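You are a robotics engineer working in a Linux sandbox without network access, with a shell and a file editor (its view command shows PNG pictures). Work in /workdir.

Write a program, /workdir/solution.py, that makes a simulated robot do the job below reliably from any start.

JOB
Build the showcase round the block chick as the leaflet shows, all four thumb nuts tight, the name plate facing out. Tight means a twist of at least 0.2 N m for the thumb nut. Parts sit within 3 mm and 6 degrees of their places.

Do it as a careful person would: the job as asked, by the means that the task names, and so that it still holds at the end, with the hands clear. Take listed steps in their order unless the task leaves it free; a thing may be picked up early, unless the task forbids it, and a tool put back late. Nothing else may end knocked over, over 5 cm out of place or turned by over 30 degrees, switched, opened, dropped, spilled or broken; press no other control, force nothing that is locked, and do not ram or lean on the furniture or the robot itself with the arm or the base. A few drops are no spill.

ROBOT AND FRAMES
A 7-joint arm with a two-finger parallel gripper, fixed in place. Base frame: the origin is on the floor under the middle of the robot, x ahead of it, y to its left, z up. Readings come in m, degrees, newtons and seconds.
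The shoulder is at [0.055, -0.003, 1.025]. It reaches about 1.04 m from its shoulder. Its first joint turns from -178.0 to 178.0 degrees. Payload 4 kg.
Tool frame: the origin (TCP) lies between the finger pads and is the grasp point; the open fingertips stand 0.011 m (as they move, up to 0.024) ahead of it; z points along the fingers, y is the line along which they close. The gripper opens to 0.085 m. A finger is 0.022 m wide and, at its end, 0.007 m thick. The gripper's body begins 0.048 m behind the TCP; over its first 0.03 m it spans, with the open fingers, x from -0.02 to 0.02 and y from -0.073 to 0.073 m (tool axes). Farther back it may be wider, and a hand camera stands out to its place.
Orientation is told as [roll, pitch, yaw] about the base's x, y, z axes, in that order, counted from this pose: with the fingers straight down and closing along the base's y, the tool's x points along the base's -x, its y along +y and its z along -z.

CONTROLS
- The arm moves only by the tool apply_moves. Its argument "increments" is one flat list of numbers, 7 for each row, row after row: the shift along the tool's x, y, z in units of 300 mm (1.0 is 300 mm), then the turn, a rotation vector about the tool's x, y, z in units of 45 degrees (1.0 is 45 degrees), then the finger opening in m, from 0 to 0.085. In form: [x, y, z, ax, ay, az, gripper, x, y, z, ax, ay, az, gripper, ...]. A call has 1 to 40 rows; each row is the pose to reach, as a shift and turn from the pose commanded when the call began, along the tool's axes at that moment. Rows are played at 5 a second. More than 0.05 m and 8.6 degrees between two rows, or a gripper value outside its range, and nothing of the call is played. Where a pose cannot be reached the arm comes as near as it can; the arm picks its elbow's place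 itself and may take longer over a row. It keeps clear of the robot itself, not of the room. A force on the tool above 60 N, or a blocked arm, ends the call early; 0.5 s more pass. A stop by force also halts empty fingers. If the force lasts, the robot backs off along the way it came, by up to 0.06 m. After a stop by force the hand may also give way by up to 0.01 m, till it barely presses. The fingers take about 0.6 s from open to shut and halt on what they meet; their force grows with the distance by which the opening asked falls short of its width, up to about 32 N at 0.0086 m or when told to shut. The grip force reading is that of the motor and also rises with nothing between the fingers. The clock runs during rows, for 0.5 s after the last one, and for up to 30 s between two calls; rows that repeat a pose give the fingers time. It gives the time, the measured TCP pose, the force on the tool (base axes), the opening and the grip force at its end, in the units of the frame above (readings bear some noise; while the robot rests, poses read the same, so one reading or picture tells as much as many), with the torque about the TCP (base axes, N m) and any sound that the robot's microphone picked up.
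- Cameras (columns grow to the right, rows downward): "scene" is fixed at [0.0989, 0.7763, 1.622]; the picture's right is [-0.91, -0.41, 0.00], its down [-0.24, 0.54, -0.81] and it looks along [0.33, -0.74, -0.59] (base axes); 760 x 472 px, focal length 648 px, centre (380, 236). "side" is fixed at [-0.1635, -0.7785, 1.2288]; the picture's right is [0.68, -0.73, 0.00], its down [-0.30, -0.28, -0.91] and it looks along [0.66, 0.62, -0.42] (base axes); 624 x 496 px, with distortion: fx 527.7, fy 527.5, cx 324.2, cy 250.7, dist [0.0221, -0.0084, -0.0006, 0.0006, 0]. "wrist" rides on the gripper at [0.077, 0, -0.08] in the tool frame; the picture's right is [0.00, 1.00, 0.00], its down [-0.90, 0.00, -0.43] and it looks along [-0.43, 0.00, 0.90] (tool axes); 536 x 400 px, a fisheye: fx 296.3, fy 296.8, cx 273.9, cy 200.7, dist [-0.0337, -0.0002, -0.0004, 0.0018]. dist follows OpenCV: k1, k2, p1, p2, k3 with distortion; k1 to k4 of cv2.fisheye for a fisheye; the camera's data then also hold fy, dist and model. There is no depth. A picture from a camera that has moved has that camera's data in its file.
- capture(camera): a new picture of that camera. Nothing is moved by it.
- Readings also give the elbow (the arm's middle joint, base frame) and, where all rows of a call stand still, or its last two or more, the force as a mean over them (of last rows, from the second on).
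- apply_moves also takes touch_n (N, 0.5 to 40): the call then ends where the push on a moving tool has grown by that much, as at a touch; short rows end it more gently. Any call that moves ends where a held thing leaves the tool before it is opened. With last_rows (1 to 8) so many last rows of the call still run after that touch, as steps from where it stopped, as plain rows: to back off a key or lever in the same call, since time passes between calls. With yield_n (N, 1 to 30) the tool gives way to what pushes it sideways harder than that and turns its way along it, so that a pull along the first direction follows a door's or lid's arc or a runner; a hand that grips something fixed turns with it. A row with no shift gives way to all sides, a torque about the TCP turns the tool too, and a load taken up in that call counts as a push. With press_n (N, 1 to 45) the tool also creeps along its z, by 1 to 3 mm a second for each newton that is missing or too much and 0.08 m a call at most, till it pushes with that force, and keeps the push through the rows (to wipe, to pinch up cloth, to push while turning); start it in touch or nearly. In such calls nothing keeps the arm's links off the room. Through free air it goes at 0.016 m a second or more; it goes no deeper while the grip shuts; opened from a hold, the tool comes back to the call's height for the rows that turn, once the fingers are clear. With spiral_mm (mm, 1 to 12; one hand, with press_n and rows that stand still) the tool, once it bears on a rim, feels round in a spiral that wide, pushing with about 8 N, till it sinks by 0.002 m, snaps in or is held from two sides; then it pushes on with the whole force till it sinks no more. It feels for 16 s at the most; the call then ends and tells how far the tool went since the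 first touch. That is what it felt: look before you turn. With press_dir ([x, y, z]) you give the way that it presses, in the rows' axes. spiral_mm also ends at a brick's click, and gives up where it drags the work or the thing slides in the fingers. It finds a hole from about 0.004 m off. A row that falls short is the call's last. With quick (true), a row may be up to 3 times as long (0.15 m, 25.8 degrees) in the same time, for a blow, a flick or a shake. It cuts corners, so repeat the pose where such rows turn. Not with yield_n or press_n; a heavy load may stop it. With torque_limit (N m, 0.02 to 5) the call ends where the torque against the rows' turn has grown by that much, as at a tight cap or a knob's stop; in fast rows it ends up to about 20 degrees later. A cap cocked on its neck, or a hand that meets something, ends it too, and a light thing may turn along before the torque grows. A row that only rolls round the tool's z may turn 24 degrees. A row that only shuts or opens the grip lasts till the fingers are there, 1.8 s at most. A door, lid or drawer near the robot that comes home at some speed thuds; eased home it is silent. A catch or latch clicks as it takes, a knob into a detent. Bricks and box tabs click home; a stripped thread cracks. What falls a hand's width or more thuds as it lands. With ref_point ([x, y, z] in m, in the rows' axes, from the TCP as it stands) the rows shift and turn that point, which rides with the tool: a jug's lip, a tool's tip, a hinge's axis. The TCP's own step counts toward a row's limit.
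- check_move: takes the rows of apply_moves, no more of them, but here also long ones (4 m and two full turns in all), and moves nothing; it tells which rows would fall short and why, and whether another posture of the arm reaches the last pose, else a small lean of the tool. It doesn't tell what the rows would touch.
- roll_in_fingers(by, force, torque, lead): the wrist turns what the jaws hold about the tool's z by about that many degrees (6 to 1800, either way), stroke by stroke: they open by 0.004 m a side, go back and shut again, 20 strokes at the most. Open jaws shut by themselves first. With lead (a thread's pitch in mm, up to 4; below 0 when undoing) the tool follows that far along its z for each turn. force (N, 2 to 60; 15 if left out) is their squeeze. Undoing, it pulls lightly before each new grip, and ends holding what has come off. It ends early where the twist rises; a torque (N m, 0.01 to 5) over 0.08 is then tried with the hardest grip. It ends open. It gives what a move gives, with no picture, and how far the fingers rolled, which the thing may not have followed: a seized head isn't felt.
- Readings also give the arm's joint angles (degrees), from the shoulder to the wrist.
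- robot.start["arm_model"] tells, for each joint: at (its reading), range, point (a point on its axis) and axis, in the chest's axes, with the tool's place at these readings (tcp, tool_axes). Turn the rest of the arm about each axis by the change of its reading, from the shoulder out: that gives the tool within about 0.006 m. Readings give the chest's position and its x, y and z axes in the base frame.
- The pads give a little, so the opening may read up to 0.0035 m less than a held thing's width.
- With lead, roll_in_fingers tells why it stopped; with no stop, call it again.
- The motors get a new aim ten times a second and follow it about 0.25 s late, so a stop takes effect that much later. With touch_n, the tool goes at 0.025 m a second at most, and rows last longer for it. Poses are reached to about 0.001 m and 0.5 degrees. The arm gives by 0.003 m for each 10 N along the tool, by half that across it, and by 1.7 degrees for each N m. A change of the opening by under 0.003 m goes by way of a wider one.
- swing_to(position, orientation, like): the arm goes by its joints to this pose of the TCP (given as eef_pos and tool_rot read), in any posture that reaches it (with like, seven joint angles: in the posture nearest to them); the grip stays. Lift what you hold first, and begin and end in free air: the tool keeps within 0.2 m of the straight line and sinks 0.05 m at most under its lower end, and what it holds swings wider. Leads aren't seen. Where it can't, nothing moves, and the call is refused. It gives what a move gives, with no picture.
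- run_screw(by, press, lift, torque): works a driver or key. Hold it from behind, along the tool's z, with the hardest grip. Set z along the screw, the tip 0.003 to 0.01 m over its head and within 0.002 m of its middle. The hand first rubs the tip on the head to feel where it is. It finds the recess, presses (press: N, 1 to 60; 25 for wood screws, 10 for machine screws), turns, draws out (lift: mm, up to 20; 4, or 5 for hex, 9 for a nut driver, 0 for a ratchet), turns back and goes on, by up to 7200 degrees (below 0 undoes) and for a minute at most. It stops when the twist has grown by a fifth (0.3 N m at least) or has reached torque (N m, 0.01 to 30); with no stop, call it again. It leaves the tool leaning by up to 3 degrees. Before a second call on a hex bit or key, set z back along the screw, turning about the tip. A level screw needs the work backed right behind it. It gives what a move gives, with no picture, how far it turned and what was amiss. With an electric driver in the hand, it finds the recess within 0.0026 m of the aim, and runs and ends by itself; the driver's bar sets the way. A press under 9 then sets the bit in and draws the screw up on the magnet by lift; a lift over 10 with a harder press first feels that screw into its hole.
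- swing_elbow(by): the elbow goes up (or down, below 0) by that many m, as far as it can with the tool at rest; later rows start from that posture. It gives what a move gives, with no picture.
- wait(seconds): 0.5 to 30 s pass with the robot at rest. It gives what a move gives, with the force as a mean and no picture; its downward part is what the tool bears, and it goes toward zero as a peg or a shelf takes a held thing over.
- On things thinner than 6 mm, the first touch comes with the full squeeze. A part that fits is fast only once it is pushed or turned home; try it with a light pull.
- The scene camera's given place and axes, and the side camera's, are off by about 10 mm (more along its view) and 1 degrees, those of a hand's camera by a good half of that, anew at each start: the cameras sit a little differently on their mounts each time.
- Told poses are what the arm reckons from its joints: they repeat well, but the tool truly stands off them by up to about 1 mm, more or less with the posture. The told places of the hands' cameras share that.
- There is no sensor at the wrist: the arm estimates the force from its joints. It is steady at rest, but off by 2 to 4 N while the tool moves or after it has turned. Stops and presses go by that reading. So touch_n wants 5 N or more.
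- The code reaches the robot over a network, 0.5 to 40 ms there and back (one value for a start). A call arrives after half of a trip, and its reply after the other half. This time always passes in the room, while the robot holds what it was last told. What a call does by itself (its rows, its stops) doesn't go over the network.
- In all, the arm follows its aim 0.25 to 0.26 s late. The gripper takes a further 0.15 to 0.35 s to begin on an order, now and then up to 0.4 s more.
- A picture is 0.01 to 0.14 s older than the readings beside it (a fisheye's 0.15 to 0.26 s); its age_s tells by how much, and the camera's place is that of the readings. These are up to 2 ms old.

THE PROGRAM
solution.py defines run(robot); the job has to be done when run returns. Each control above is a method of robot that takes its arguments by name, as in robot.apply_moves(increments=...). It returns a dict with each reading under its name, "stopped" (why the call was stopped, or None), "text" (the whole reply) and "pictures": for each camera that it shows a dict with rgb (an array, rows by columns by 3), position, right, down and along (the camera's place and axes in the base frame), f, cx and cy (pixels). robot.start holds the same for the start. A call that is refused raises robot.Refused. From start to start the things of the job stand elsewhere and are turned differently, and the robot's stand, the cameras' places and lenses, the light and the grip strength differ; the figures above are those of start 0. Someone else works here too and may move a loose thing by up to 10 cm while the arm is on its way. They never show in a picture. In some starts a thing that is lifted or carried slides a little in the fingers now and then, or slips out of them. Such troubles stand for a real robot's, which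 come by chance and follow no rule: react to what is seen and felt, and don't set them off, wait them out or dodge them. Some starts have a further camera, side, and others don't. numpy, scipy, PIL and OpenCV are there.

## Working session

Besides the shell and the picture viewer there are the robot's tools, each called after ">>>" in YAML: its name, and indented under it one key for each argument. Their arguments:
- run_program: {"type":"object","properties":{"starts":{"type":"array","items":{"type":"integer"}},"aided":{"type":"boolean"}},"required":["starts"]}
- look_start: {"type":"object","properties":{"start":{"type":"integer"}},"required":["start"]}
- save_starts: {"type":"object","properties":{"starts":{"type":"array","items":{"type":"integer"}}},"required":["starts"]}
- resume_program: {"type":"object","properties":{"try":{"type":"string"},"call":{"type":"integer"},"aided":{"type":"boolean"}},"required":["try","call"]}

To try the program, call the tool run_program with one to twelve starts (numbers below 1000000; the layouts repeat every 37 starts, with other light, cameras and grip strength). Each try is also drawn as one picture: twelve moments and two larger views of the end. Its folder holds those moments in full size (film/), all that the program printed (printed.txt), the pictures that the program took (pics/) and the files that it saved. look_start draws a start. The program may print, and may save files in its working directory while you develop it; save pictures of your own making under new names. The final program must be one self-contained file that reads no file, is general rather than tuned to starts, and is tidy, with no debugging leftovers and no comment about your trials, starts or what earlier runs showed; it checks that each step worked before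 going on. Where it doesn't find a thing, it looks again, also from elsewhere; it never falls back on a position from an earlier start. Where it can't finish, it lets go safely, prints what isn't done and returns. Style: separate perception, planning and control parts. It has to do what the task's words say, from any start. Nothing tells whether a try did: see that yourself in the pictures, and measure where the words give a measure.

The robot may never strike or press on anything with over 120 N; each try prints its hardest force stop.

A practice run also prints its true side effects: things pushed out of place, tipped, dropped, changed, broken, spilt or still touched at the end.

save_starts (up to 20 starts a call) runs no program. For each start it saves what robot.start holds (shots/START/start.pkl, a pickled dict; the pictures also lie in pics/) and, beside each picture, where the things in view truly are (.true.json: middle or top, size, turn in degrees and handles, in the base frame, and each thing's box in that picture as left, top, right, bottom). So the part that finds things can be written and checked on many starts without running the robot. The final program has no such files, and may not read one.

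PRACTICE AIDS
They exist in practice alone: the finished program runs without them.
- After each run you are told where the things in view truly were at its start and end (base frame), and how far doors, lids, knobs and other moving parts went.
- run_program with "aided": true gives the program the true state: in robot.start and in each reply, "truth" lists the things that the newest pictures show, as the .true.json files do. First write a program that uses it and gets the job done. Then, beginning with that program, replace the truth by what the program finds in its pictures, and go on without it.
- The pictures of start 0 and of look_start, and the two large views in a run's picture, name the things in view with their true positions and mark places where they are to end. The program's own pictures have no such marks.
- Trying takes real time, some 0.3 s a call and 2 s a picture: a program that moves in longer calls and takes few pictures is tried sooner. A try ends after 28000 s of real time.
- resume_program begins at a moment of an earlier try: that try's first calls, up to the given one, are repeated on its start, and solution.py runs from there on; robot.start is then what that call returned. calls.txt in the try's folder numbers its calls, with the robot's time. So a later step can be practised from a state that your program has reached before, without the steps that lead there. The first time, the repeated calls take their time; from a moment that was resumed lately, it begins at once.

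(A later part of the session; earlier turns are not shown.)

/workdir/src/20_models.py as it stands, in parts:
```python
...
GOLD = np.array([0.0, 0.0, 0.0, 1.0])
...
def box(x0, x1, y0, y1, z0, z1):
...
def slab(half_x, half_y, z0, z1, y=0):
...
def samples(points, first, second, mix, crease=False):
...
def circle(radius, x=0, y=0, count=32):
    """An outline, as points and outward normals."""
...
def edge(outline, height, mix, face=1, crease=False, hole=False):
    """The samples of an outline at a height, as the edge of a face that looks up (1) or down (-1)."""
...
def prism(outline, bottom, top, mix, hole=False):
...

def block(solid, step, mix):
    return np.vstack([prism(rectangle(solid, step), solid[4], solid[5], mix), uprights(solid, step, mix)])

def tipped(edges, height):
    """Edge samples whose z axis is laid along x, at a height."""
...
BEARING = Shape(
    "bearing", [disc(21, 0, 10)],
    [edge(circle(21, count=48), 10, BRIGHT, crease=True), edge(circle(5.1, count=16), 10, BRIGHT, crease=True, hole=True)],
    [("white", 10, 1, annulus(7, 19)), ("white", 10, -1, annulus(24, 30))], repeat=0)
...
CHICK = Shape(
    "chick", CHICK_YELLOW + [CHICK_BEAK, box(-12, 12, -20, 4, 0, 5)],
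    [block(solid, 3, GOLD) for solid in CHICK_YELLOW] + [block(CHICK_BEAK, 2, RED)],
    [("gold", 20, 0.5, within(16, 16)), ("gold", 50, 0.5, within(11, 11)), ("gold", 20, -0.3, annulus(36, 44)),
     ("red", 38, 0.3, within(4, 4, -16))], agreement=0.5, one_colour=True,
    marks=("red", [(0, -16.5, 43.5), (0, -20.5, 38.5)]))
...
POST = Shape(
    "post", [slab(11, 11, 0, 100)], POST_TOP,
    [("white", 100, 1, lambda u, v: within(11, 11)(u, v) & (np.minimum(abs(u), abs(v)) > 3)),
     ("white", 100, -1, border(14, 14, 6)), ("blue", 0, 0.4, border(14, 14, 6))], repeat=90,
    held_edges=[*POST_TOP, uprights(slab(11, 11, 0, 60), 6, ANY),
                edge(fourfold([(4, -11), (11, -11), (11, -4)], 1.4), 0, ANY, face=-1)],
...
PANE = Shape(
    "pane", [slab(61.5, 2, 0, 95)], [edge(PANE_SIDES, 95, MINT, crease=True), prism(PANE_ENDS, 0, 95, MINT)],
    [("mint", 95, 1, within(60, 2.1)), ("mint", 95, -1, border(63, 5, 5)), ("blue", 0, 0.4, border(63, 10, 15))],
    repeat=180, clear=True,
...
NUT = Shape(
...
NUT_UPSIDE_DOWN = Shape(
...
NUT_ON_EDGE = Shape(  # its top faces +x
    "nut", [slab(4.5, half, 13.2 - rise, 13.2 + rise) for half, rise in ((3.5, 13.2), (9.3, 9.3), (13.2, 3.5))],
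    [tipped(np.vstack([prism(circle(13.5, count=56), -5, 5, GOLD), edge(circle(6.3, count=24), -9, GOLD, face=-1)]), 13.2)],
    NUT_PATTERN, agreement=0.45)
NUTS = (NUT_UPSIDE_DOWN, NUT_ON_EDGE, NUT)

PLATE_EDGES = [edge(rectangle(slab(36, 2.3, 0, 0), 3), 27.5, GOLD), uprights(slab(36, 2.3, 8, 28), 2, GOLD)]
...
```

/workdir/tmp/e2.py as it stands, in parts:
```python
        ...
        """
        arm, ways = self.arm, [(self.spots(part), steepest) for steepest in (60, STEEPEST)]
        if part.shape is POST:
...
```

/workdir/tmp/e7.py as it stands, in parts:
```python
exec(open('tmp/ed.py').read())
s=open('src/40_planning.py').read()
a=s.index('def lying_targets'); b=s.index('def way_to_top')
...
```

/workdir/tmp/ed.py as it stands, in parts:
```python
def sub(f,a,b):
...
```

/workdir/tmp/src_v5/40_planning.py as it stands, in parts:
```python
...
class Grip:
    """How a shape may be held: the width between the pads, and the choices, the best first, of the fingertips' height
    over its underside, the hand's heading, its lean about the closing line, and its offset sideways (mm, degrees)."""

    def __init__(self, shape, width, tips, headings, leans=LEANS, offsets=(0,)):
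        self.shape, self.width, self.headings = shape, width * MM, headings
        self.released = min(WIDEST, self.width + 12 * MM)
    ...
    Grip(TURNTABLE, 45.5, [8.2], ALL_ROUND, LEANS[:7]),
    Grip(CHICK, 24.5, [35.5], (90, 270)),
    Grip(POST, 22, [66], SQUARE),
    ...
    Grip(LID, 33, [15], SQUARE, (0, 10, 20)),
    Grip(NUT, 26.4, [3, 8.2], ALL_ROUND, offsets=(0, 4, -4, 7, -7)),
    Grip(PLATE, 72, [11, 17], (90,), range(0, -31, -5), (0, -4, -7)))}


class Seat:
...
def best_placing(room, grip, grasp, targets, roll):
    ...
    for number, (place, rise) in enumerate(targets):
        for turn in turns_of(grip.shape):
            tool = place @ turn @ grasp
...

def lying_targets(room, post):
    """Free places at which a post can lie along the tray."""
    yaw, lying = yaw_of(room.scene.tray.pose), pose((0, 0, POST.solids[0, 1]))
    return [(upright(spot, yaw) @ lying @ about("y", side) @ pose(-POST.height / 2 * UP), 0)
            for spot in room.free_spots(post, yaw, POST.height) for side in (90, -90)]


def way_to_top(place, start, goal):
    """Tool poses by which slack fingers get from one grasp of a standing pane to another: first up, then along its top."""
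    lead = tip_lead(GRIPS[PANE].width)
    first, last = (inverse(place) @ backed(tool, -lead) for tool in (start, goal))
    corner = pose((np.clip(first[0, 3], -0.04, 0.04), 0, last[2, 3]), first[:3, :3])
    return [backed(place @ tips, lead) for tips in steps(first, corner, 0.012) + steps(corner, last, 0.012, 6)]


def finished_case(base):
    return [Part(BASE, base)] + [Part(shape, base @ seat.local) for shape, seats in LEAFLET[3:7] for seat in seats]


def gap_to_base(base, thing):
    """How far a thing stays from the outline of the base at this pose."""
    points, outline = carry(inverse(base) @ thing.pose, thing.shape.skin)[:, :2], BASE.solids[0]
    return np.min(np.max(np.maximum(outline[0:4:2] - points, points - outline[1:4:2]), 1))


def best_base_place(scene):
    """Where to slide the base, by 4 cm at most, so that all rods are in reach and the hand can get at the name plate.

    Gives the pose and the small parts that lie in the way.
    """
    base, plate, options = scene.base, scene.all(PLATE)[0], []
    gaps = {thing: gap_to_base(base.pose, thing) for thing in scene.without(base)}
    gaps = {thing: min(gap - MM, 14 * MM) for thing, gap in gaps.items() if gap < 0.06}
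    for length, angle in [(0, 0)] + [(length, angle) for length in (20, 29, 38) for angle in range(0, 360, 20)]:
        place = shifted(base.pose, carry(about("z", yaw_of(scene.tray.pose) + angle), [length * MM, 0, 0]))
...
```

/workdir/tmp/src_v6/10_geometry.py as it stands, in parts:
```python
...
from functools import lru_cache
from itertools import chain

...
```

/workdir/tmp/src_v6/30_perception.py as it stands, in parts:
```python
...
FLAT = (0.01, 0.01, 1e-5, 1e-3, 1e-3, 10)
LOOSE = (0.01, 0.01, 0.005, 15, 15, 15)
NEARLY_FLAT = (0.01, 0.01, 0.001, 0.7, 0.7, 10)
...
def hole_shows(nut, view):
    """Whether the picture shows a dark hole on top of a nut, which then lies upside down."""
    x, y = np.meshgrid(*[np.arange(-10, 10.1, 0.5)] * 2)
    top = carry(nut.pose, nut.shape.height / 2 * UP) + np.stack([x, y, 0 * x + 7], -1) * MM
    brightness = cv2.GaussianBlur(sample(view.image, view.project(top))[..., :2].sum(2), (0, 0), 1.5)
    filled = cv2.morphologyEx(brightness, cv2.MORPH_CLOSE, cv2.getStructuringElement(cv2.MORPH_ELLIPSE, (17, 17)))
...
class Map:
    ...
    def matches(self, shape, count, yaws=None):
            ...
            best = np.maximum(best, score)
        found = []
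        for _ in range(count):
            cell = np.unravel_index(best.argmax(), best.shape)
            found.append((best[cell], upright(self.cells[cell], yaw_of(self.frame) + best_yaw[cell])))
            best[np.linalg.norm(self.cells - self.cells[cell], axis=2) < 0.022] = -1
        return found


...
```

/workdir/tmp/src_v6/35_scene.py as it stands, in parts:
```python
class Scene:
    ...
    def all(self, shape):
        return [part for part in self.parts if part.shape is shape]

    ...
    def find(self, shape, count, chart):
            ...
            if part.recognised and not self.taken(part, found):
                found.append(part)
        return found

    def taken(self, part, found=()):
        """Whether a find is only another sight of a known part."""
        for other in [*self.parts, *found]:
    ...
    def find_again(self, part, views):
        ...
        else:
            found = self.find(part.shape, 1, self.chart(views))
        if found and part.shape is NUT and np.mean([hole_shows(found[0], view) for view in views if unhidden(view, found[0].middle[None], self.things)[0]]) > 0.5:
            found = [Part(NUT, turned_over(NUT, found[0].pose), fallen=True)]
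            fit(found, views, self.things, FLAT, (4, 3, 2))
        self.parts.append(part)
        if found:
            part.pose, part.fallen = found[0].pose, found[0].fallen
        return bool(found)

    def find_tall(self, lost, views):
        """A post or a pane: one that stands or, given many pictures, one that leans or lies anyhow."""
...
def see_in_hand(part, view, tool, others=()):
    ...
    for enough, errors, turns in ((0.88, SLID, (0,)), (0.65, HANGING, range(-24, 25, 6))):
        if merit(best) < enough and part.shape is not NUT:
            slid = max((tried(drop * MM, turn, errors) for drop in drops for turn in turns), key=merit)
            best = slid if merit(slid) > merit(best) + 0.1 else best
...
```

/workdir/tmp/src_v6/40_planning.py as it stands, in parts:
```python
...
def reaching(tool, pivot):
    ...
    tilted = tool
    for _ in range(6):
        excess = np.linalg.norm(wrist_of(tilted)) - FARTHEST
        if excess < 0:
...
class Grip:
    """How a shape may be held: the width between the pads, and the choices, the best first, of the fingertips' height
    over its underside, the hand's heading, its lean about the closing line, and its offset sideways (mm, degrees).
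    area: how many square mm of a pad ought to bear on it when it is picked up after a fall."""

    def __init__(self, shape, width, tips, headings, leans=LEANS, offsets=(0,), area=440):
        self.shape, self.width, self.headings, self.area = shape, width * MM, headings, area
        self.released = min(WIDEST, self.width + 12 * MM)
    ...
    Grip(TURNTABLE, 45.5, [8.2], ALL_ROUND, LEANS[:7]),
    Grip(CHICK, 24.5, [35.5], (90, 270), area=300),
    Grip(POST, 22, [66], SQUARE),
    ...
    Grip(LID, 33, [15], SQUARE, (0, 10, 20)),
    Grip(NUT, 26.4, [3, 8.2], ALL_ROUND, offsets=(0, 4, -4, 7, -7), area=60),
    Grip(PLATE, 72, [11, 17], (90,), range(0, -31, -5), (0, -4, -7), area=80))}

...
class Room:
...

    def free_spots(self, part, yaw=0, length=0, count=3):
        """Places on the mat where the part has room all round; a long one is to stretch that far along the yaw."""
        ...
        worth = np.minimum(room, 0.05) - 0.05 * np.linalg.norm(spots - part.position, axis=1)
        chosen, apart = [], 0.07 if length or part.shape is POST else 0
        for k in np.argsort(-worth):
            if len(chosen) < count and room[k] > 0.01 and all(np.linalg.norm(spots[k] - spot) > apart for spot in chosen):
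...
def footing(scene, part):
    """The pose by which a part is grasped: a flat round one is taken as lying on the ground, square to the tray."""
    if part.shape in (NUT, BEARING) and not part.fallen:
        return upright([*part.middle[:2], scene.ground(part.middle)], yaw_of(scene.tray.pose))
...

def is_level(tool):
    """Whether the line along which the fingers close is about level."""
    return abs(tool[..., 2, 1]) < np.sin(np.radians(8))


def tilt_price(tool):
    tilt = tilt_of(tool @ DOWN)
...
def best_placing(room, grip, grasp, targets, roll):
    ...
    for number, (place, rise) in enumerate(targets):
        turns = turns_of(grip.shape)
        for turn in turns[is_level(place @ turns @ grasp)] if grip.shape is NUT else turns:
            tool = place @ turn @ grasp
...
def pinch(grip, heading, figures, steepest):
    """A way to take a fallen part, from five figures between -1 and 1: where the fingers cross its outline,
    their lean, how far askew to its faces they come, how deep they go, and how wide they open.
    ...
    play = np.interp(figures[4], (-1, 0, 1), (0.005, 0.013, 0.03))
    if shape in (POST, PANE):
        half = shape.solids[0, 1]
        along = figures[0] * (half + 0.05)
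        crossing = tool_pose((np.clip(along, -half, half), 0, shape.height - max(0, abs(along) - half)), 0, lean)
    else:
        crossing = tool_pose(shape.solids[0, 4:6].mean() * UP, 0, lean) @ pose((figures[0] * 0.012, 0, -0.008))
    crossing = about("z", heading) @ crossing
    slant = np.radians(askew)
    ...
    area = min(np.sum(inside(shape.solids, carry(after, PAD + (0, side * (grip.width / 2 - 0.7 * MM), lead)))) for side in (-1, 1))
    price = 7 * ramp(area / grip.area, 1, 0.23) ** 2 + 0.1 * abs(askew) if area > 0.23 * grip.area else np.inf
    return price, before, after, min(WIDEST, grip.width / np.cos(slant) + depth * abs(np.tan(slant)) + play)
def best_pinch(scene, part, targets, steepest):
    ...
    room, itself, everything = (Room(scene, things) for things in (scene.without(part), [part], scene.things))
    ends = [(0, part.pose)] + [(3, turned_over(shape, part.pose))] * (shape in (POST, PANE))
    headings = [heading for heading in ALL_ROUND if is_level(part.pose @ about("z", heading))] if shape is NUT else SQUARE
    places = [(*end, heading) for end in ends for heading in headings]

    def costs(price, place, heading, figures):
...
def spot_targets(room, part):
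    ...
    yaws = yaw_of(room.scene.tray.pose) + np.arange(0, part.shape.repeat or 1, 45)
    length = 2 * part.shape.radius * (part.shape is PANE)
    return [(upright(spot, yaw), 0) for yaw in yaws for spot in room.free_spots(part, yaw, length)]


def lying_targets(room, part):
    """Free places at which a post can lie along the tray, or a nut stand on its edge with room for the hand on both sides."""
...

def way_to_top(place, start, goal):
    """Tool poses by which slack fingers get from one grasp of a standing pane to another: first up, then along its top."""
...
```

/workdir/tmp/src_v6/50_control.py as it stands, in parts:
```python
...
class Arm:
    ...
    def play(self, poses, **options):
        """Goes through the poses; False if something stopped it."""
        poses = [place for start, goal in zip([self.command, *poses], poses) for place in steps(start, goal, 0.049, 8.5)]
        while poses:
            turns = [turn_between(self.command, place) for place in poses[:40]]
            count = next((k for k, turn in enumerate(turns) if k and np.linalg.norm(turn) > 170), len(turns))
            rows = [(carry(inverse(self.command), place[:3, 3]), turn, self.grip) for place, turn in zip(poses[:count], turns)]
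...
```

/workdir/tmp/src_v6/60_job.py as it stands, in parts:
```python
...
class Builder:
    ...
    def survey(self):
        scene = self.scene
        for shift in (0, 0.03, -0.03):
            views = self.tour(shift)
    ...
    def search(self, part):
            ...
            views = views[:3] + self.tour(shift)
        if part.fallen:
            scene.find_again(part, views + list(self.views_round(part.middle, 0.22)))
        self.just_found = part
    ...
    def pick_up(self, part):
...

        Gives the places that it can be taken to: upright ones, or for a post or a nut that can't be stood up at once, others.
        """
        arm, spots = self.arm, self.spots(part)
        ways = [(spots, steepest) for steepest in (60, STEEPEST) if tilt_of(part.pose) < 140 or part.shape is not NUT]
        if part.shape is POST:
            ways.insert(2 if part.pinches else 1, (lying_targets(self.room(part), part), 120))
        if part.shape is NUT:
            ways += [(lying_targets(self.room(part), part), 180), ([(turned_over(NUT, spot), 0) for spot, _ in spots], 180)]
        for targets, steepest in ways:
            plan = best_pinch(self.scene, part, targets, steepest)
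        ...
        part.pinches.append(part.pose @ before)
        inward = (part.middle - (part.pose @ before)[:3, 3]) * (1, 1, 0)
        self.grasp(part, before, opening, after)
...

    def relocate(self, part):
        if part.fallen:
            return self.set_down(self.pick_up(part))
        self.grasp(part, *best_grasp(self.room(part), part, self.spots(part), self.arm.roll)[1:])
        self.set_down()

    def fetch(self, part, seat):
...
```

```bash
cd /workdir; cat tmp/hook.py tmp/x_fall.py tmp/ed.py tmp/build.sh; echo ------; cat tmp/n3.py; echo -----; cat tmp/n2.py; echo ----; sed -n 1,200p tmp/lib.py
```

```text
# ---- DEV HOOK
import pickle, time, traceback
np.set_printoptions(precision=1, suppress=True, linewidth=200)
_L = open("log.txt", "w"); _B = {}; _n = [0, 0, 0]
_KEY = {"base": BASE, "lid": LID, "turntable": TURNTABLE, "post": POST, "pane": PANE, "bearing": BEARING, "plate": PLATE, "nut": NUT, "chick": CHICK}
class _Abort(BaseException): pass
def _log(*a):
    b = _B.get("b"); t = b.arm.reply.get("time_s", 0) if b else 0
    print(f"{t:6.1f} c{_n[1]}", *a, file=_L, flush=True)
def _p(m): return "None" if m is None else f"{m[:3,3]*1000} y{yaw_of(m):.1f} t{tilt_of(m):.1f}"
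def _true(part):
    T = _B.get("truth") or []
    T = T["things"] if isinstance(T, dict) else T
    C = [t for t in T if any(k in t["name"] and s is part.shape for k, s in _KEY.items())]
    if not C: return ""
    c = carry(part.pose, [0, {BASE: -0.01, CHICK: 0.004}.get(part.shape, 0), part.shape.height / 2])
    t = min(C, key=lambda t: np.linalg.norm(t["centre"] - c)); r = part.shape.repeat
    if part.shape is NUT and np.linalg.norm(t["centre"] - c) > 0.03: return ""
    return f"ERR{(c - t['centre'])*1000}" + (f" dy{(yaw_of(part.pose) - t['yaw'] + r/2) % r - r/2:.1f}" if r else "") + (f" TILT{t['tilt']}" if t["tilt"] else "")
class _Robot:
    def __init__(s, r): s.r = r; s.start = r.start; s.Refused = r.Refused
    def __getattr__(s, k):
        def f(**kw):
            _n[1] += 1
            try: r = getattr(s.r, k)(**kw)
            except s.Refused as e: _log("REFUSED", k, e); raise
            if r.get("truth"): _B["truth"] = r["truth"]
            if k != "capture":
                txt = r["text"]; snd = [l for l in txt.split("\n") if "sound" in l.lower() or "heard" in l.lower()]
                if r["stopped"] or snd or k != "apply_moves" or VERBOSE:
                    _log("   >", k[:5], len(kw.get("increments", [])) // 7, {a[:5]: b for a, b in kw.items() if a in ("by", "touch_n")}, np.array(r["eef_pos"]) * 1000, np.array(r["tool_rot"]), "F", np.array(r["contact_force"]), "Tz", r["wrist_torque"][2], f"o{r['opening']*1000:.1f} g{r['grasp_force']}", "J", np.round(r["joint angles"]).astype(int)[2:], f"e{r['elbow'][2]:.2f}", (r["stopped"] or "").replace("stopped in ", "").replace("the force on the tool changed by as much as was asked", "touch")[:60], snd or "", r.get("fingers rolled", ""))
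                if r.get("time_s", 0) > LIMIT: raise _Abort("time")
            return r
        return f
def _state(b):
    names = {s: k for k, s in _KEY.items()}
    return dict(parts=[(names[m.shape], m.pose, m is not p, m.held) for p in b.scene.parts for m in p.members], tray=b.scene.tray.pose, mount=b.scene.camera.mount, gains=b.scene.camera.gains,
                holders=[([k for k, s in _KEY.items() if HOLDERS.get(s) is p.shape][0], p.pose) for p in b.scene.holders], in_hand=b.arm.in_hand, tool=b.arm.tool, call=_n[1], filled=len(b.done))
def _wrap(cls, name, before=None, after=None):
    old = getattr(cls, name)
    def new(self, *a, **k):
        ctx = before(self, *a, **k) if before else None
        r = old(self, *a, **k)
        if after: after(self, r, ctx, *a, **k)
        return r
    setattr(cls, name, new)
def _look(b, v, ctx):
    import inspect
    who = [f.function for f in inspect.stack(0)[2:5] if f.function not in ("new", "<listcomp>", "<lambda>", "<genexpr>")][0]
    _n[0] += 1
    pic = dict(rgb=v.rgb, position=v.told[:3, 3], right=v.told[:3, 0], down=v.told[:3, 1], along=v.told[:3, 2], f=v.focal[0], fy=v.focal[1], cx=v.centre[0], cy=v.centre[1], dist=v.distortion)
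    pickle.dump(dict(pictures=dict(wrist=pic), arm=dict(opening=v.opening), truth=_B.get("truth"), state=_state(b)), open(f"v{_n[0]:03d}_{who}.pkl", "wb"))
_wrap(Builder, "look", after=_look)
_fit = fit; _last = []
def fit(parts, *a, **k):
    _fit(parts, *a, **k); _last.append(parts[0]); del _last[:-90]
def _q(m): return next((f"q{p.quality:.2f}/{p.edges_seen}" for p in _last if p.pose is m), f"best q{max(p.quality for p in _last):.2f}")
def _pre(self, part, *a): _last.clear(); return getattr(part, "pose", None)
_wrap(Scene, "confirm", _pre, lambda s, r, c, p, v: _log(f"  v{_n[0]} confirm", p.shape.name, r, _q(_last[-1].pose), "d", (_last[-1].position - c[:3, 3]) * 1000, _true(p)))
_wrap(Scene, "sight", _pre, lambda s, r, c, sh, local, v: _log(f"  v{_n[0]} sight", sh.name, _q(r), "NONE" if r is None else (r[:3, 3] - (s.base.pose @ local)[:3, 3]) * 1000, "" if r is None else _true(Part(sh, r))))
_sih = see_in_hand
def see_in_hand(part, view, tool, *a):
    _last.clear(); r = _sih(part, view, tool, *a)
    _log(f"  v{_n[0]} hand", part.shape.name, _q(r), f"n{len(_last)}", "NONE" if r is None else f"tool d{(r[:3, 3] - part.position) @ tool[:3, :3] * 1000} r{turn_between(inverse(tool) @ part.pose, inverse(tool) @ r)} " + _true(part.at(r)))
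    return r
_wrap(Builder, "tighten", after=lambda b, r, c, *a: _log("   tight", r))
def _survey(b, r, ctx):
    _log("mount", b.scene.camera.mount[:3, 3] * 1000, turn_between(np.eye(4), b.scene.camera.mount), "tray", _p(b.scene.tray.pose))
    _B["truth"] = b.robot.start.get("truth")
    for p in b.scene.parts: _log("  survey", p.shape.name, _p(p.pose), f"q{p.quality:.2f}", _true(p))
_wrap(Builder, "survey", after=_survey)
_wrap(Builder, "search", lambda b, p, *a: _log("SEARCH", p.shape.name, _p(p.pose)), lambda b, r, c, p, *a: _log("FOUND", p.fallen, p.shape.name, _p(p.pose), _true(p)))
_wrap(Builder, "grasp", lambda b, p, g, o, *a: g is None or _log("GRASP", p.shape.name, f"lean {tilt_of(g @ DOWN):.0f} at", g[:3, 3] * 1000, f"open {o*1000:.0f}"), lambda b, r, c, p, *a: _log("   held", f"{b.arm.opening*1000:.1f} g{b.arm.reply['grasp_force']}"))
_wrap(Builder, "sink", after=lambda b, r, c, p, level, *a: _log(f"   sink to {level*1000:.1f}: {r*1000:.1f}"))
_wrap(Builder, "lower", after=lambda b, r, c, p, *a: _log("   lower", r, p.shape.name, "" if not r or not _B["probe"].any() else f"probe in tool {(c[:3, :3] @ np.append(_B['probe'], 0)) @ b.arm.tool[:3, :3]}"), before=lambda b, p, place, *a: place)
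_B["probe"] = np.zeros(2)
class _Probes(list):
    def __iter__(s):
        for p in list.__iter__(s): _B["probe"] = np.array(p); yield p
PROBES = _Probes(PROBES)
_bp = best_pinch
def best_pinch(scene, part, targets, *a):
    r = _bp(scene, part, targets, *a)
    if r is None: _log("PINCH none", *a); return r
    place, b, af, o = r; tool = place @ b
    _log(f"PINCH tip", backed(af, -0.0235)[:3, 3] * 1000, f"lean {tilt_of(af @ DOWN):.0f} askew {np.linalg.norm(turn_between(b, af)):.0f} tilt {tilt_of(tool @ DOWN):.0f} roll {roll_of(tool):.0f} open {o*1000:.0f}")
    return r
for _name in ("pick_up", "regrip"): _wrap(Builder, _name, lambda b, *a, _name=_name: (globals().update(VERBOSE=True), _log(_name.upper())), lambda *a: globals().update(VERBOSE=False))
_sbf = see_between_fingers
def see_between_fingers(part, view, *a):
    _last.clear(); r = _sbf(part, view, *a)
    _log(f"  v{_n[0]} between", _q(r), "d", carry(inverse(part.pose), r[:3, 3]) * 1000, _true(part.at(r))); return r
_wrap(Builder, "relocate", lambda b, p: _log("RELOCATE", p.shape.name))
_wrap(Builder, "set_down", lambda b, *a: _log("SET DOWN"))
_wrap(Builder, "hover", after=lambda b, r, c, *a: _log("   hover", _p(r), "tool tilt", round(tilt_of(b.arm.tool @ DOWN)), "J", np.round(b.arm.reply["joint angles"]).astype(int)))
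_wrap(Builder, "mount", lambda b, p, s: _log("MOUNT", p.shape.name, f"cpu {time.process_time():.0f} real {time.time() - _B['t0']:.0f}"))
_wrap(Arm, "swing", lambda a, room, goal: _log("SWING", _p(goal), _p(a.tool)))
_wrap(Builder, "__init__", after=lambda b, *a: _B.update(b=b))
for _name in ():
    _wrap(Builder, _name, lambda b, *a: (globals().update(VERBOSE=True), _log("SCREW", _p(b.arm.tool), _p(a[0].pose) if isinstance(a[0], Part) else _p(a[1])))[0], lambda *a: globals().update(VERBOSE=False))
_print = print
def print(*a, **k):
    if "file" not in k:
        _log("PRINT", *a); _n[2] += "trying again" in str(a)
        if _n[2] > SETBACKS: raise _Abort("setbacks")
    _print(*a, **k)
_run = run
def run(robot):
    _B["t0"] = time.time()
    try: _run(_Robot(robot))
    except _Abort as e: _log("ABORT", e); _print("ABORT", e)
    except Exception: _log(traceback.format_exc()); raise
    _log("END real", round(time.time() - _B["t0"]))
VERBOSE, LIMIT, SETBACKS = False, 1900, 12


# ---- experiment: drop small parts on the way to the base
import random
SETBACKS, LIMIT = 14, 760
def _things():
    T = _B.get("truth") or []
    return T["things"] if isinstance(T, dict) else T
def _drop(self, part, rnd, rows=(2, 17)):
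    arm, sc = self.arm, self.scene
    self.grasp(part, *best_grasp(self.room(part), part, self.spots(part) if part.shape not in (LID, PLATE) else [(part.pose, 0)], arm.roll)[1:])
    room = self.room(part); start = arm.command
    goal = room.over(shifted(start, (sc.base.position - part.position) * (1, 1, 0) * 0.8), arm.load)
    way = arm.line(start, raised(start, 0.03), 0.01); way += room.route(way[-1], arm.roll, goal, arm.load)
    k = min(len(way), rnd.randint(*rows)); arm.play(way[:k] + [way[k - 1]])
    arm.let_be(); arm.set_grip(min(WIDEST, arm.opening + 0.012)); _log("DROP", part.shape.name, k, _p(part.pose))
    arm.move(room.over(arm.command))
def _dbuild(self):
    self.survey(); sc, arm = self.scene, self.arm
    rnd = random.Random(int(abs(sc.base.position[0] * 1e6)))
    def restore(part):
        for _ in range(5):
            if not part.fallen: return
            self.set_down(self.pick_up(part))
    for shape in (CHICK, PLATE, BEARING, TURNTABLE):
        part = sc.all(shape)[0]
        try: _drop(self, part, rnd)
        except Setback as e: _log("NO DROP", e); continue
        list(self.views_round(np.array([*part.position[:2], sc.tray.position[2]]), 0.27))
        T = [t for t in _things() if any(k in t["name"] and s is shape for k, s in _KEY.items())]
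        if T:
            _log("LANDED", shape.name, T[0]["centre"], T[0]["yaw"], "tilt", T[0]["tilt"], "z", round((T[0]["centre"][2] - sc.tray.position[2]) * 1000))
            part.pose = upright(np.array(T[0]["centre"]) - shape.height / 2 * UP, T[0]["yaw"]); list(self.views_round(part.middle, 0.22))
        else: _log("LANDED", shape.name, "unseen")
    nuts = sc.all(NUT)
    for n in range(7):
        part = nuts[n % 4]
        if part not in sc.parts: continue
        try:
            _drop(self, part, rnd, (6, 17)); self.lost.append(part)
            self.persist(part, lambda: restore(part))
            self.search(part); _log("RESULT", "fallen" if part.fallen else "upright", _true(part))
        except (Unfinished, Setback) as e:
            _log("RESULT failed", e); self.lost.clear(); sc.parts.remove(part)
            if arm.part: arm.release(0.05)
Builder.build = _dbuild
def sub(f,a,b):
    f='/workdir/src/'+[x for x in __import__('os').listdir('/workdir/src') if x.startswith(f)][0]
    s=open(f).read(); assert s.count(a)==1,(f,a,s.count(a)); open(f,'w').write(s.replace(a,b))
#!/bin/bash
cd /workdir
if [ "$1" = final ]; then cat src/*.py > solution.py; else cat src/*.py tmp/hook.py "$@" > solution.py; fi
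python3 -c "import ast;ast.parse(open('solution.py').read())" && wc -l solution.py
------
exec(open('tmp/lib.py').read())
V={int(v.name[1:4]):v for v in run_views('028_start154')}; W=[V[n] for n in range(59,72) if sample(V[n].free,V[n].project(np.array([[.549,.177,.761]])))[0]>.5]
sc=scene_of(W[0])
def ribs(radius,heights,mix):
    normals=np.pad(circle(1,count=24)[1],((0,0),(0,1)))
    return np.vstack([samples(radius*normals[::2]+z*UP,np.roll(normals,1,0)[::2],normals[1::2],mix) for z in heights])
def make(r,a,b,c,d,h,k):
    return Shape("nut",[slab(4, half, 13.2 - rise, 13.2 + rise) for half, rise in ((3.5, 13.2), (9.3, 9.3), (13.2, 3.5))]+[box(-8,-4,-6,6,7,19)],
      [tipped(np.vstack([prism(circle(r, count=48), a, b, GOLD), edge(circle(c, count=32), d, GOLD, face=-1),ribs(k,(-3,-1,1,3),GOLD)]), h)],one_colour=True)
par=dict(r=13.2,a=-5,b=5,c=6.5,d=-9,h=13,k=13.4)
q=Part(make(**par),upright([.549,.177,sc.tray.position[2]],-45)); fit([q],W)
par=tune(make,par,[(q,W,[])],rounds=2)
sh=make(**par)
for y in range(0,360,30):
    p=Part(sh,upright([.549,.177,sc.tray.position[2]],y)); fit([p],W[:3],[],(0.01,0.01,1e-5,1e-3,1e-3,20),(6,4,4,2.5,2,2)); print(y,round(yaw_of(p.pose)),round(p.quality,2),end='; ')
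q=Part(sh,q.pose); fit([q],W[:3]); print(q.quality,q.position,yaw_of(q.pose))
mosaic(zoom(W,q.middle,0.025,10,[q],300),5)
-----
exec(open('tmp/lib.py').read())
import re
# every search for a nut in the logs: the views before the FOUND line
def cases(pat):
    for d in sorted(glob.glob('runs/'+pat)):
        d=d[5:]; V=None; c0=None
        for line in open(f'runs/{d}/log.txt'):
            m=re.match(r'\s*[\d.]+ c(\d+) (SEARCH nut|FOUND \w+ nut) \[(.*?)\] y\S+ t(\S+)(.*)',line)
            if not m: continue
            if m[2][0]=='S': c0=int(m[1]); continue
            V=V or run_views(d); W=[v for v in V if c0<v.state['call']<=int(m[1])]
            if W: yield d,W,np.array(m[3].split(),float)/1000,float(m[4]),m[5].strip()
if __name__=='__main__':
  ims=[]
  for pat in sys.argv[1:]:
    for d,W,c,t,rest in cases(pat):
        W=W[:3] if len(W)<7 else W[:13]; sc=scene_of(W[0]); ch=sc.chart(W)
        M=[(s,p) for s,p in ch.matches(NUT,25) if np.linalg.norm(p[:2,3]-c[:2])<0.02]
        if not M: print(d,'no match',c); continue
        s,p=M[0]; O=[x for x in sc.things if x.shape is not NUT]; out=[]
        for sh,yaws in ((NUT,[0]),(NUT_UPSIDE_DOWN,[0]),(NUT_ON_EDGE,range(0,360,30))):
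            R=[]
            for y in yaws:
                q=Part(sh,upright([*p[:2,3],sc.ground(p[:3,3])],y)); fit([q],W,O,(0.01,0.01,1e-5,1e-3,1e-3,20)); R.append(q)
            out.append(max(R,key=lambda q:q.quality))
        im=zoom(W,c+(0,0,.005),0.03,1,n=150)[0]; im[:20]//=4
        cv2.putText(im,'%s s%.2f t%d'%(d[9:],s,t),(2,12),0,0.42,(255,255,255),1); cv2.putText(im,' '.join('%d'%(q.quality*100) for q in out)+' n%d'%len(W),(2,145),0,0.5,(255,255,255),2); ims.append(im)
  mosaic(ims,11)
----
import glob,json,pickle,time,sys
exec(''.join(open(f).read() for f in sorted(glob.glob('/workdir/src/*.py'))))
np.set_printoptions(precision=2,suppress=True,linewidth=170)
def truth(s): return json.load(open(glob.glob(f'/workdir/shots/{s%37}/pics/*scene*.true.json')[0]))['things']
def start(s): return pickle.load(open(f'/workdir/shots/{s%37}/start.pkl','rb'))
def load(pat,cam):
    V=[]
    for f in sorted(glob.glob(pat)):
        r=pickle.load(open(f,'rb')); p=r['pictures']['wrist']; a=r.get('arm') or p.get('arm') or {'opening':0.085}
        v=View(p,cam,a['opening']); v.arm=a; v.truth=r.get('truth'); v.name=f.split('/')[-1][:-4]; V.append(v)
    return V
def draw(v,parts,others=(),sc=2,half=None):
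    im=cv2.resize(np.clip(v.image[...,:3]*(0.6+0.4*v.free[...,None]),0,255).astype(np.uint8)[:,:,::-1],None,fx=sc,fy=sc,interpolation=cv2.INTER_CUBIC); A=[]
    for part in parts:
        P,_,o=measure_edges(v,part,[*parts,*others],2)
        if not len(P): continue
        uv=(v.project(P)+0.5)*sc-0.5; A.append(uv)
        for p,e in zip(uv,o): cv2.circle(im,(int(p[0]*16),int(p[1]*16)),14,(0,255,0) if abs(e)<1 else (255,0,255),-1,cv2.LINE_AA,4)
    if half:
        c=np.vstack(A).mean(0) if A else np.array([half,half]); im=cv2.getRectSubPix(im,(2*half,2*half),(float(c[0]),float(c[1])))
    return im
def mosaic(ims,cols,f='/workdir/tmp/m.png'):
    ims=list(ims)
    while len(ims)%cols: ims.append(ims[0]*0)
    cv2.imwrite(f,np.vstack([np.hstack(ims[i:i+cols]) for i in range(0,len(ims),cols)]))
def mountstr(c): return str(np.r_[c.mount[:3,3]*1000,Rotation.from_matrix(c.mount[:3,:3]).as_rotvec(degrees=True)])
def persp(v,c,half,n=260,parts=()):
    pos=v.frame[:3,3]; d=c-pos; D=np.linalg.norm(d); d/=D; r=np.cross(d,[0,0,1.]); r/=np.linalg.norm(r); dn=np.cross(d,r)
    g=np.linspace(-half,half,n); X,Y=np.meshgrid(g,g); P=c+X[...,None]*r+Y[...,None]*dn
    im=np.clip(sample(v.image,v.project(P),cv2.INTER_CUBIC)[...,:3],0,255).astype(np.uint8)[:,:,::-1].copy()
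    for part in parts:
        Q,_,o=measure_edges(v,part,parts,2); Q=Q-pos; Q=Q*(D/(Q@d))[:,None]
        for x,y,e in zip(Q@r,Q@dn,o): cv2.circle(im,(int((x/half+1)/2*(n-1)*16),int((y/half+1)/2*(n-1)*16)),16,(0,255,0) if abs(e)<1 else (255,0,255),-1,cv2.LINE_AA,4)
    cv2.putText(im,'az%d el%d d%d'%(np.degrees(np.arctan2(-d[1],-d[0])),np.degrees(np.arcsin(-d[2])),D*1000),(4,14),0,0.5,(255,0,255),1); return im
def zoom(V,c,half,k=6,parts=(),n=260):
    c=np.array(c,float); L=sorted((np.linalg.norm(c-v.frame[:3,3]),i) for i,v in enumerate(V) if sample(v.free,v.project(c[None]))[0]>0.5)
    ims=[persp(V[i],c,half,n,parts) for _,i in L[:k]]
    return ims+[np.zeros((n,n,3),np.uint8)]*(k-len(ims))
NAMES=dict(base=BASE,lid=LID,turntable=TURNTABLE,post=POST,pane=PANE,bearing=BEARING,plate=PLATE,nut=NUT,chick=CHICK)
def trueparts(T):
    out=[]
    for t in T:
        for n,sh in NAMES.items():
            if n in t['name']: p=Part(sh,upright([*t['centre'][:2],t['centre'][2]-sh.height/2],t['yaw'])@pose([0,{'base':0.01,'chick':-0.004}.get(n,0),0])); p.t=t; out.append(p)
    return out
def calibrated(s,pat=None):
    cam=Camera(); V=load(pat or f'/workdir/runs/008_start{s}/v*.pkl',cam); cam.balance(V); parts=trueparts(truth(s))
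    big=[p for p in parts if p.shape in(BASE,LID,TURNTABLE)]; fit(big,V,reaches=(12,9,6,4,3,2,2),calibrate=True,errors=(1e-3,1e-3,1e-5,1e-3,1e-3,1))
    return cam,V,parts

def tune(make,par,cases,rounds=3,errors=FLAT):
    """cases: (part, views, others); Gauss-Newton on the dimensions by finite differences of a robust score"""
    def score(par):
        sh=make(**par); t=[]
        for p,V,O in cases:
            q=Part(sh,p.pose.copy()); fit([q],V,O,errors=errors,reaches=(2.5,2.5))
            t+=[np.exp(-0.5*(np.nan_to_num(measure_edges(v,q,O,2.5)[2],nan=9)/0.6)**2) for v in V]
        return np.concatenate(t).mean()
    best=score(par); print('start',round(best,3))
    for d in (2,1,0.5,0.25)[-rounds:]:
        for k in par:
            for sg in (1,-1):
                while True:
                    t=dict(par); t[k]+=sg*d; s=score(t)
                    if s>best+1e-4: best,par=s,t
                    else: break
    print(round(best,3),par); return par
def near(V,p,k=8):
    return sorted([v for v in V if sample(v.free,v.project(p.position[None]))[0]>0.5],key=lambda v:np.linalg.norm(v.frame[:3,3]-p.position))[:k]
def run_views(d,pat='v*'):
    cam=Camera(); V=[]
    for f in sorted(glob.glob(f'/workdir/runs/{d}/{pat}.pkl')):
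        r=pickle.load(open(f,'rb')); st=r['state']; v=View(r['pictures']['wrist'],cam,r['arm']['opening']); v.state=st; v.truth=r['truth']; v.name=f.split('/')[-1][:-4]; V.append(v)
    last=pickle.load(open(sorted(glob.glob(f'/workdir/runs/{d}/v*.pkl'))[-1],'rb'))['state']; cam.mount=last['mount']; cam.gains=last['gains']
    for v in V: v.develop()
    return V
def scene_of(v):
    st=v.state; sc=Scene(st['tray']); sc.camera=v.camera; sc.calibrated=True
    for n,p,pl,h in sorted(st['parts'],key=lambda r:r[2]):
        if pl: sc.base.riders.append((NAMES[n],inverse(sc.base.pose)@p)) if sc.all(BASE) else 0
        else: sc.parts.append(Part(NAMES[n],p,held=h))
    sc.holders=[Part(HOLDERS[NAMES[n]],p) for n,p in st['holders']]; return sc
def terr(part,T):
    T=T['things'] if isinstance(T,dict) else T
    C=[t for t in T if any(k in t['name'] and s is part.shape for k,s in NAMES.items())]
    if not C: return np.full(3,np.nan),0
    c=carry(part.pose,[0,{BASE:-0.01,CHICK:0.004}.get(part.shape,0),part.shape.height/2]); t=min(C,key=lambda t:np.linalg.norm(t['centre']-c))
    return (c-t['centre'])*1000,t['tilt']
```

```bash
cd /workdir; cat > tmp/ed1.py <<'EOF'
exec(open('tmp/ed.py').read())
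# ---- models
sub('20','''def block(solid, step, mix):''','''def ribs(radius, heights, mix):
    """The samples of the upright edges of a twelve-sided prism."""
    normals = np.pad(circle(1, count=24)[1], ((0, 0), (0, 1)))
    return np.vstack([samples(radius * normals[::2] + z * UP, np.roll(normals, 1, 0)[::2], normals[1::2], mix) for z in heights])


def block(solid, step, mix):''')
sub('20','''    "nut", [slab(4.5, half, 13.2 - rise, 13.2 + rise) for half, rise in ((3.5, 13.2), (9.3, 9.3), (13.2, 3.5))],
    [tipped(np.vstack([prism(circle(13.5, count=56), -5, 5, GOLD), edge(circle(6.3, count=24), -9, GOLD, face=-1)]), 13.2)],
    NUT_PATTERN, agreement=0.45)
NUTS = (NUT_UPSIDE_DOWN, NUT_ON_EDGE, NUT)
''','''    "nut", [slab(4, half, 13.2 - rise, 13.2 + rise) for half, rise in ((3.5, 13.2), (9.3, 9.3), (13.2, 3.5))]
    + [box(-8, -4, -6, 6, 7, 19)],
    [tipped(edges, 14) for edges in (prism(circle(12.2, count=48), -4.75, 5, GOLD), edge(circle(6.5), -8.25, GOLD, face=-1),
                                     ribs(12.4, (-3, -1, 1, 3), GOLD))],
    NUT_PATTERN, agreement=0.45, one_colour=True)
NUTS = (NUT_UPSIDE_DOWN, NUT_ON_EDGE, NUT)  # each is a quarter turn from the last
HEAD_HEIGHTS = np.array([5, 13.2, 9]) * MM  # of the middle of the nut's head, in each case
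''')
# ---- perception
sub('30','''LOOSE = (0.01''','''ANY_WAY_ROUND = (0.01, 0.01, 1e-5, 1e-3, 1e-3, 20)
LOOSE = (0.01''')
sub('30','''    """Whether the picture shows a dark hole on top of a nut, which then lies upside down."""
    x, y = np.meshgrid(*[np.arange(-10, 10.1, 0.5)] * 2)
    top = carry(nut.pose, nut.shape.height / 2 * UP) + np.stack([x, y, 0 * x + 7], -1) * MM
''','''    """Whether the picture shows a dark hole on top of a nut, which then lies upside down."""
    x, y = np.meshgrid(*[np.arange(-10, 10.1, 0.5)] * 2)
    top = nut.middle + np.stack([x, y, 0 * x + 7], -1) * MM
''')
sub('35','''if part.shape is shape]''','''if part.shape.name == shape.name]''')
sub('35','''        found = []
        for score, place in chart.matches(shape, count + 7):
            if len(found) == count or score < 0.12:
                break
            if self.taken(Part(shape, place), found):
                continue
''','''        found = []
        places = (place for score, place in chart.matches(shape, 40) if score > 0.12 and not self.taken(Part(shape, place), found))
        for place in islice(places, count + 7):
''')
sub('35','''                found.append(part)
        return found
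''','''                found.append(part)
            if len(found) == count:
                break
        return found
''')
sub('10','import chain','import chain, islice')
sub('35','''        else:
            found = self.find(part.shape, 1, self.chart(views))
        if found and part.shape is NUT and np.mean([hole_shows(found[0], view) for view in views if unhidden(view, found[0].middle[None], self.things)[0]]) > 0.5:
            found = [Part(NUT, turned_over(NUT, found[0].pose), fallen=True)]
            fit(found, views, self.things, FLAT, (4, 3, 2))
        self.parts.append(part)
        if found:
            part.pose, part.fallen = found[0].pose, found[0].fallen
        return bool(found)
''','''        elif part.shape in NUTS:
            found = self.find_nut(views)
        else:
            found = self.find(part.shape, 1, self.chart(views))
        self.parts.append(part)
        if found:
            part.shape, part.pose, part.fallen = found[0].shape, found[0].pose, found[0].fallen
        return bool(found)

    def find_nut(self, views):
        """A nut that may have fallen: it lies upside down, stands on its edge, or is upright."""
        def tried(shape, yaw):
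            nut = Part(shape, upright([*place[:2, 3], self.ground(place[:3, 3])], yaw))
            fit([nut], near, self.things, ANY_WAY_ROUND, (6, 4, 4, 2.5, 2, 2))
            return nut

        for score, place in self.chart(views).matches(NUT, 40):
            near = [view for view in views if unhidden(view, raised(place, 10 * MM)[None, :3, 3], self.things)[0]]
            near = sorted(near, key=lambda view: distance(view.frame, place))[:4]
            if score > 0.4 and near and not self.taken(Part(NUT, place)):
                nut = tried(NUT_UPSIDE_DOWN, 0)
                if np.mean([hole_shows(nut, view) for view in near]) < 0.5:
                    nut = self.settle(NUT, [place], near)
                    on_edge = max((tried(NUT_ON_EDGE, yaw) for yaw in range(0, 360, 30)), key=lambda trial: trial.quality)
                    nut = on_edge if on_edge.quality > nut.quality + 0.1 else nut
                if nut.recognised:
                    return [nut]
        return []
''')
sub('35','''and part.shape is not NUT:
            slid''','''and part.shape not in NUTS:
            slid''')
# ---- planning
sub('40','''offsets=(0, 4, -4, 7, -7), area=60),
''','''offsets=(0, 4, -4, 7, -7)),
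    Grip(NUT_UPSIDE_DOWN, 26.4, [2.5, 7.7], ALL_ROUND, offsets=(0, 4, -4, 7, -7)),
    Grip(NUT_ON_EDGE, 26.4, [8.2], (0, 180), offsets=(0, 4, -4)),
''')
sub('40','''(90, 270), area=300)''','''(90, 270))''')
sub('40','''(0, -4, -7), area=80)''','''(0, -4, -7))''')
sub('40','''sideways (mm, degrees).
    area: how many square mm of a pad ought to bear on it when it is picked up after a fall."""''','''sideways (mm, degrees)."""''')
sub('40','''offsets=(0,), area=440):
        self.shape, self.width, self.headings, self.area = shape, width * MM, headings, area''','''offsets=(0,)):
        self.shape, self.width, self.headings = shape, width * MM, headings''')
sub('40','''    def free_spots(self, part, yaw=0, length=0, count=3):''','''    def free_spots(self, part, yaw=0, length=0, count=3, apart=0.07):''')
sub('40','''        chosen, apart = [], 0.07 if length or part.shape is POST else 0
''','''        chosen = []
''')
sub('40','''room.free_spots(part, yaw, length)]''','''room.free_spots(part, yaw, length, apart=apart)]''')
sub('40','''    length = 2 * part.shape.radius * (part.shape is PANE)
''','''    length, apart = 2 * part.shape.radius * (part.shape is PANE), 0.07 * (part.shape in (POST, PANE))
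''')
sub('40','''(NUT, BEARING) and not part.fallen:''','''(NUT, NUT_UPSIDE_DOWN, BEARING):''')
sub('40','''def is_level(tool):
    """Whether the line along which the fingers close is about level."""
    return abs(tool[..., 2, 1]) < np.sin(np.radians(8))


''','')
sub('40','''        turns = turns_of(grip.shape)
        for turn in turns[is_level(place @ turns @ grasp)] if grip.shape is NUT else turns:''','''        for turn in turns_of(grip.shape):''')
sub('40','''    """A way to take a fallen part, from''','''    """A way to take a fallen post or pane, from''')
sub('40','''    if shape in (POST, PANE):
        half = shape.solids[0, 1]
        along = figures[0] * (half + 0.05)
        crossing = tool_pose((np.clip(along, -half, half), 0, shape.height - max(0, abs(along) - half)), 0, lean)
    else:
        crossing = tool_pose(shape.solids[0, 4:6].mean() * UP, 0, lean) @ pose((figures[0] * 0.012, 0, -0.008))
''','''    half = shape.solids[0, 1]
    along = figures[0] * (half + 0.05)
    crossing = tool_pose((np.clip(along, -half, half), 0, shape.height - max(0, abs(along) - half)), 0, lean)
''')
sub('40','''7 * ramp(area / grip.area, 1, 0.23) ** 2 + 0.1 * abs(askew) if area > 0.23 * grip.area else np.inf''','''7 * ramp(area, 440, 100) ** 2 + 0.1 * abs(askew) if area > 100 else np.inf''')
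sub('40','''    ends = [(0, part.pose)] + [(3, turned_over(shape, part.pose))] * (shape in (POST, PANE))
    headings = [heading for heading in ALL_ROUND if is_level(part.pose @ about("z", heading))] if shape is NUT else SQUARE
    places = [(*end, heading) for end in ends for heading in headings]
''','''    places = [(*end, heading) for end in ((0, part.pose), (3, turned_over(shape, part.pose))) for heading in SQUARE]
''')
s=open('src/40_planning.py').read()
a=s.index('def lying_targets'); b=s.index('def way_to_top')
s=s[:a]+'''def lying_targets(room, post):
    """Free places at which a post can lie along the tray."""
    yaw, lying = yaw_of(room.scene.tray.pose), pose(POST.solids[0, 1] * UP) @ about("y", 90) @ pose(-POST.height / 2 * UP)
    return [(upright(spot, yaw + turn) @ lying, 0) for spot in room.free_spots(post, yaw, POST.height) for turn in (0, 180)]


@lru_cache
def quarter_turn(shape):
    """The tool poses, in a nut's frame, that take it from the side of +x, lift it, tip it over, and set it down again."""
    before, after = HEAD_HEIGHTS[NUTS.index(shape):][:2]
    grasp = tool_pose((14.6 * MM - after, 0, 2 * MM), 0, 55) @ pose((FINGER_HALF_WIDTH, 0, -tip_lead(GRIPS[NUT].width)))
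    stages = [(before, 0), *((0.03, angle) for angle in range(0, 91, 6)), (after, 90)]
    return np.array([pose(height * UP) @ about("y", -angle) @ raised(grasp, -before) for height, angle in stages])


def turning_cost(room, shape, place):
    """The cost of giving a nut at this pose a quarter turn, which is easiest for the arm about sideways."""
    tools, grip = place @ quarter_turn(shape), GRIPS[shape]
    cost = (abs(roll_of(tools[8])) - 70) ** 2 / 400
    return cost + sum(room.cost(tools[k], grip.width + 14 * MM, grip.width, NOTHING) for k in (0, 8, -1)) if cost < 9 else np.inf


def turning_places(room, nut):
    """The best turn of a nut's frame for tipping it where it lies, or None if it had better be moved; and where to."""
    turns = [about("z", angle) for angle in range(0, 360, 15)]
    places = [upright(spot) @ turn for spot in room.free_spots(nut, count=24, apart=0.05) for turn in turns[::2]]
    cost, place = min(((turning_cost(room, nut.shape, place) + 3 * distance(place, nut.pose), place) for place in places),
                      key=lambda option: option[0])
    here, turn = min(((turning_cost(room, nut.shape, footing(room.scene, nut) @ turn), turn) for turn in turns_of(nut.shape)),
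                     key=lambda option: option[0])
    return turn if here < cost + 3 and not room.scene.on_rim(nut) else None, place


'''+s[b:]
open('src/40_planning.py','w').write(s)
# ---- control
sub('50','''        poses = [place for start, goal in zip([self.command, *poses], poses) for place in steps(start, goal, 0.049, 8.5)]
        while poses:
''','''        while poses:
            poses = [place for start, goal in zip([self.command, *poses], poses) for place in steps(start, goal, 0.049, 8.5)]
''')
# ---- job
sub('60','''        scene = self.scene
        views = list(self.views_round(np.array''','''        scene, last_seen = self.scene, part.position
        views = list(self.views_round(np.array''')
sub('60','''        if part.fallen:
            scene.find_again(part, views +''','''        if part.fallen or (part.shape in NUTS and np.linalg.norm((part.position - last_seen)[:2]) > 0.06):
            scene.find_again(part, views +''')
sub('60','''        Gives the places that it can be taken to: upright ones, or for a post or a nut that can't be stood up at once, others.''',
'''        Gives the places that it can be taken to: upright ones, or for a post that can't be stood up at once, others.''')
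sub('60','''for steepest in (60, STEEPEST) if tilt_of(part.pose) < 140 or part.shape is not NUT]''','''for steepest in (60, STEEPEST)]''')
sub('60','''        if part.shape is NUT:
            ways += [(lying_targets(self.room(part), part), 180), ([(turned_over(NUT, spot), 0) for spot, _ in spots], 180)]
''','')
sub('60','''        inward = (part.middle''','''        if part.shape is POST:
            _, number, turn = best_placing(self.room(part), GRIPS[POST], after, targets, arm.roll)
            part.home = targets[number][0] @ turn
        inward = (part.middle''')
sub('60','''    def relocate(self, part):
        if part.fallen:
            return self.set_down(self.pick_up(part))
        self.grasp(part, *best_grasp(self.room(part), part, self.spots(part), self.arm.roll)[1:])
        self.set_down()
''','''    def relocate(self, part, targets=None):
        if part.fallen:
            return self.set_down(self.pick_up(part))
        self.grasp(part, *best_grasp(self.room(part), part, targets or self.spots(part), self.arm.roll)[1:])
        self.set_down(targets)

    def tip_over(self, nut):
        """Brings a nut a quarter turn nearer to upright, or else to a place where there is room for that."""
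        arm, (turn, place) = self.arm, turning_places(self.room(nut), nut)
        if turn is None:
            self.relocate(nut, [(place, 0)])
        else:
            tools = turn @ quarter_turn(nut.shape)
            self.grasp(nut, tools[0], GRIPS[NUT].width + 14 * MM)
            *rows, last = arm.command @ inverse(tools[0]) @ tools[1:]
            if not arm.play(arm.line(arm.command, rows[0], 0.01) + rows + rows[-1:]):
                raise Setback("the hand was stopped")
            arm.feel(raised(last, -MM), 2 * MM, 6)
            arm.release(GRIPS[NUT].released)
        self.search(nut)
''')
sub('60','''        for _ in range(6):
            if part.fallen and part.shape is PANE:''','''        for _ in range(9):
            if part.shape in (NUT_UPSIDE_DOWN, NUT_ON_EDGE):
                self.tip_over(part)
                continue
            if part.fallen and part.shape is PANE:''')
EOF
python3 tmp/ed1.py && python3 - <<'EOF'
import re
s=open('/workdir/tmp/hook.py').read()
s=s.replace('"nut": NUT, "chick": CHICK}','"nut": NUT, "chick": CHICK, "nut_down": NUT_UPSIDE_DOWN, "nut_edge": NUT_ON_EDGE}\n_NAME = {s: k for k, s in _KEY.items()}')
s=s.replace('any(k in t["name"] and s is part.shape for k, s in _KEY.items())]\n    if not C','any(k in t["name"] and s.name == part.shape.name for k, s in _KEY.items())]\n    if not C')
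s=s.replace('if part.shape is NUT and np.linalg','if part.shape in NUTS and np.linalg')
s=s.replace('_log("FOUND", p.fallen, p.shape.name, _p(p.pose), _true(p))','_log("FOUND", p.fallen, p.shape.name, _p(p.pose), _NAME[p.shape], _true(p))')
s=s.replace('lambda b, p: _log("RELOCATE", p.shape.name))','lambda b, p, *a: _log("RELOCATE", p.shape.name))\n_wrap(Builder, "tip_over", lambda b, p: _log("TIP OVER", _NAME[p.shape], _p(p.pose)))')
open('/workdir/tmp/hook.py','w').write(s)
s=open('/workdir/tmp/lib.py').read()
s=s.replace('nut=NUT,chick=CHICK)','nut=NUT,chick=CHICK,nut_down=NUT_UPSIDE_DOWN,nut_edge=NUT_ON_EDGE)')
open('/workdir/tmp/lib.py','w').write(s)
EOF
cat > tmp/n4.py <<'EOF'
exec(open('tmp/n2.py').read().split("if __name__")[0])
ims=[]
for pat in sys.argv[1:]:
    for d,W,c,t,rest in cases(pat):
        W=W[:3] if len(W)<7 else W[:13]; sc=scene_of(W[0])
        nuts=sc.all(NUT)
        # drop the nut that is being sought: the one that is farthest from any gold
        lost=min(nuts,key=lambda p:np.linalg.norm(p.position[:2]-(W[0].frame[:3,3]+W[0].frame[:3,2]*(sc.tray.position[2]-W[0].frame[2,3])/W[0].frame[2,2])[:2]))
        t0=time.time(); ok=sc.find_again(lost,W); dt=time.time()-t0
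        im=zoom(W,(lost.middle if ok else c),0.03,1,n=150)[0]; im[:20]//=4
        cv2.putText(im,'%s %.0fs n%d'%(d[9:],dt,len(W)),(2,12),0,0.42,(255,255,255),1); cv2.putText(im,'%s t%d'%({NUT:'up',NUT_ON_EDGE:'EDGE',NUT_UPSIDE_DOWN:'DOWN'}[lost.shape],tilt_of(lost.pose)) if ok else 'none',(2,145),0,0.5,(255,255,255),2); ims.append(im)
mosaic(ims,11)
EOF
OMP_NUM_THREADS=1 timeout 550 python3 tmp/n4.py '028_*' '019_*'
```

```text
(no output)
```

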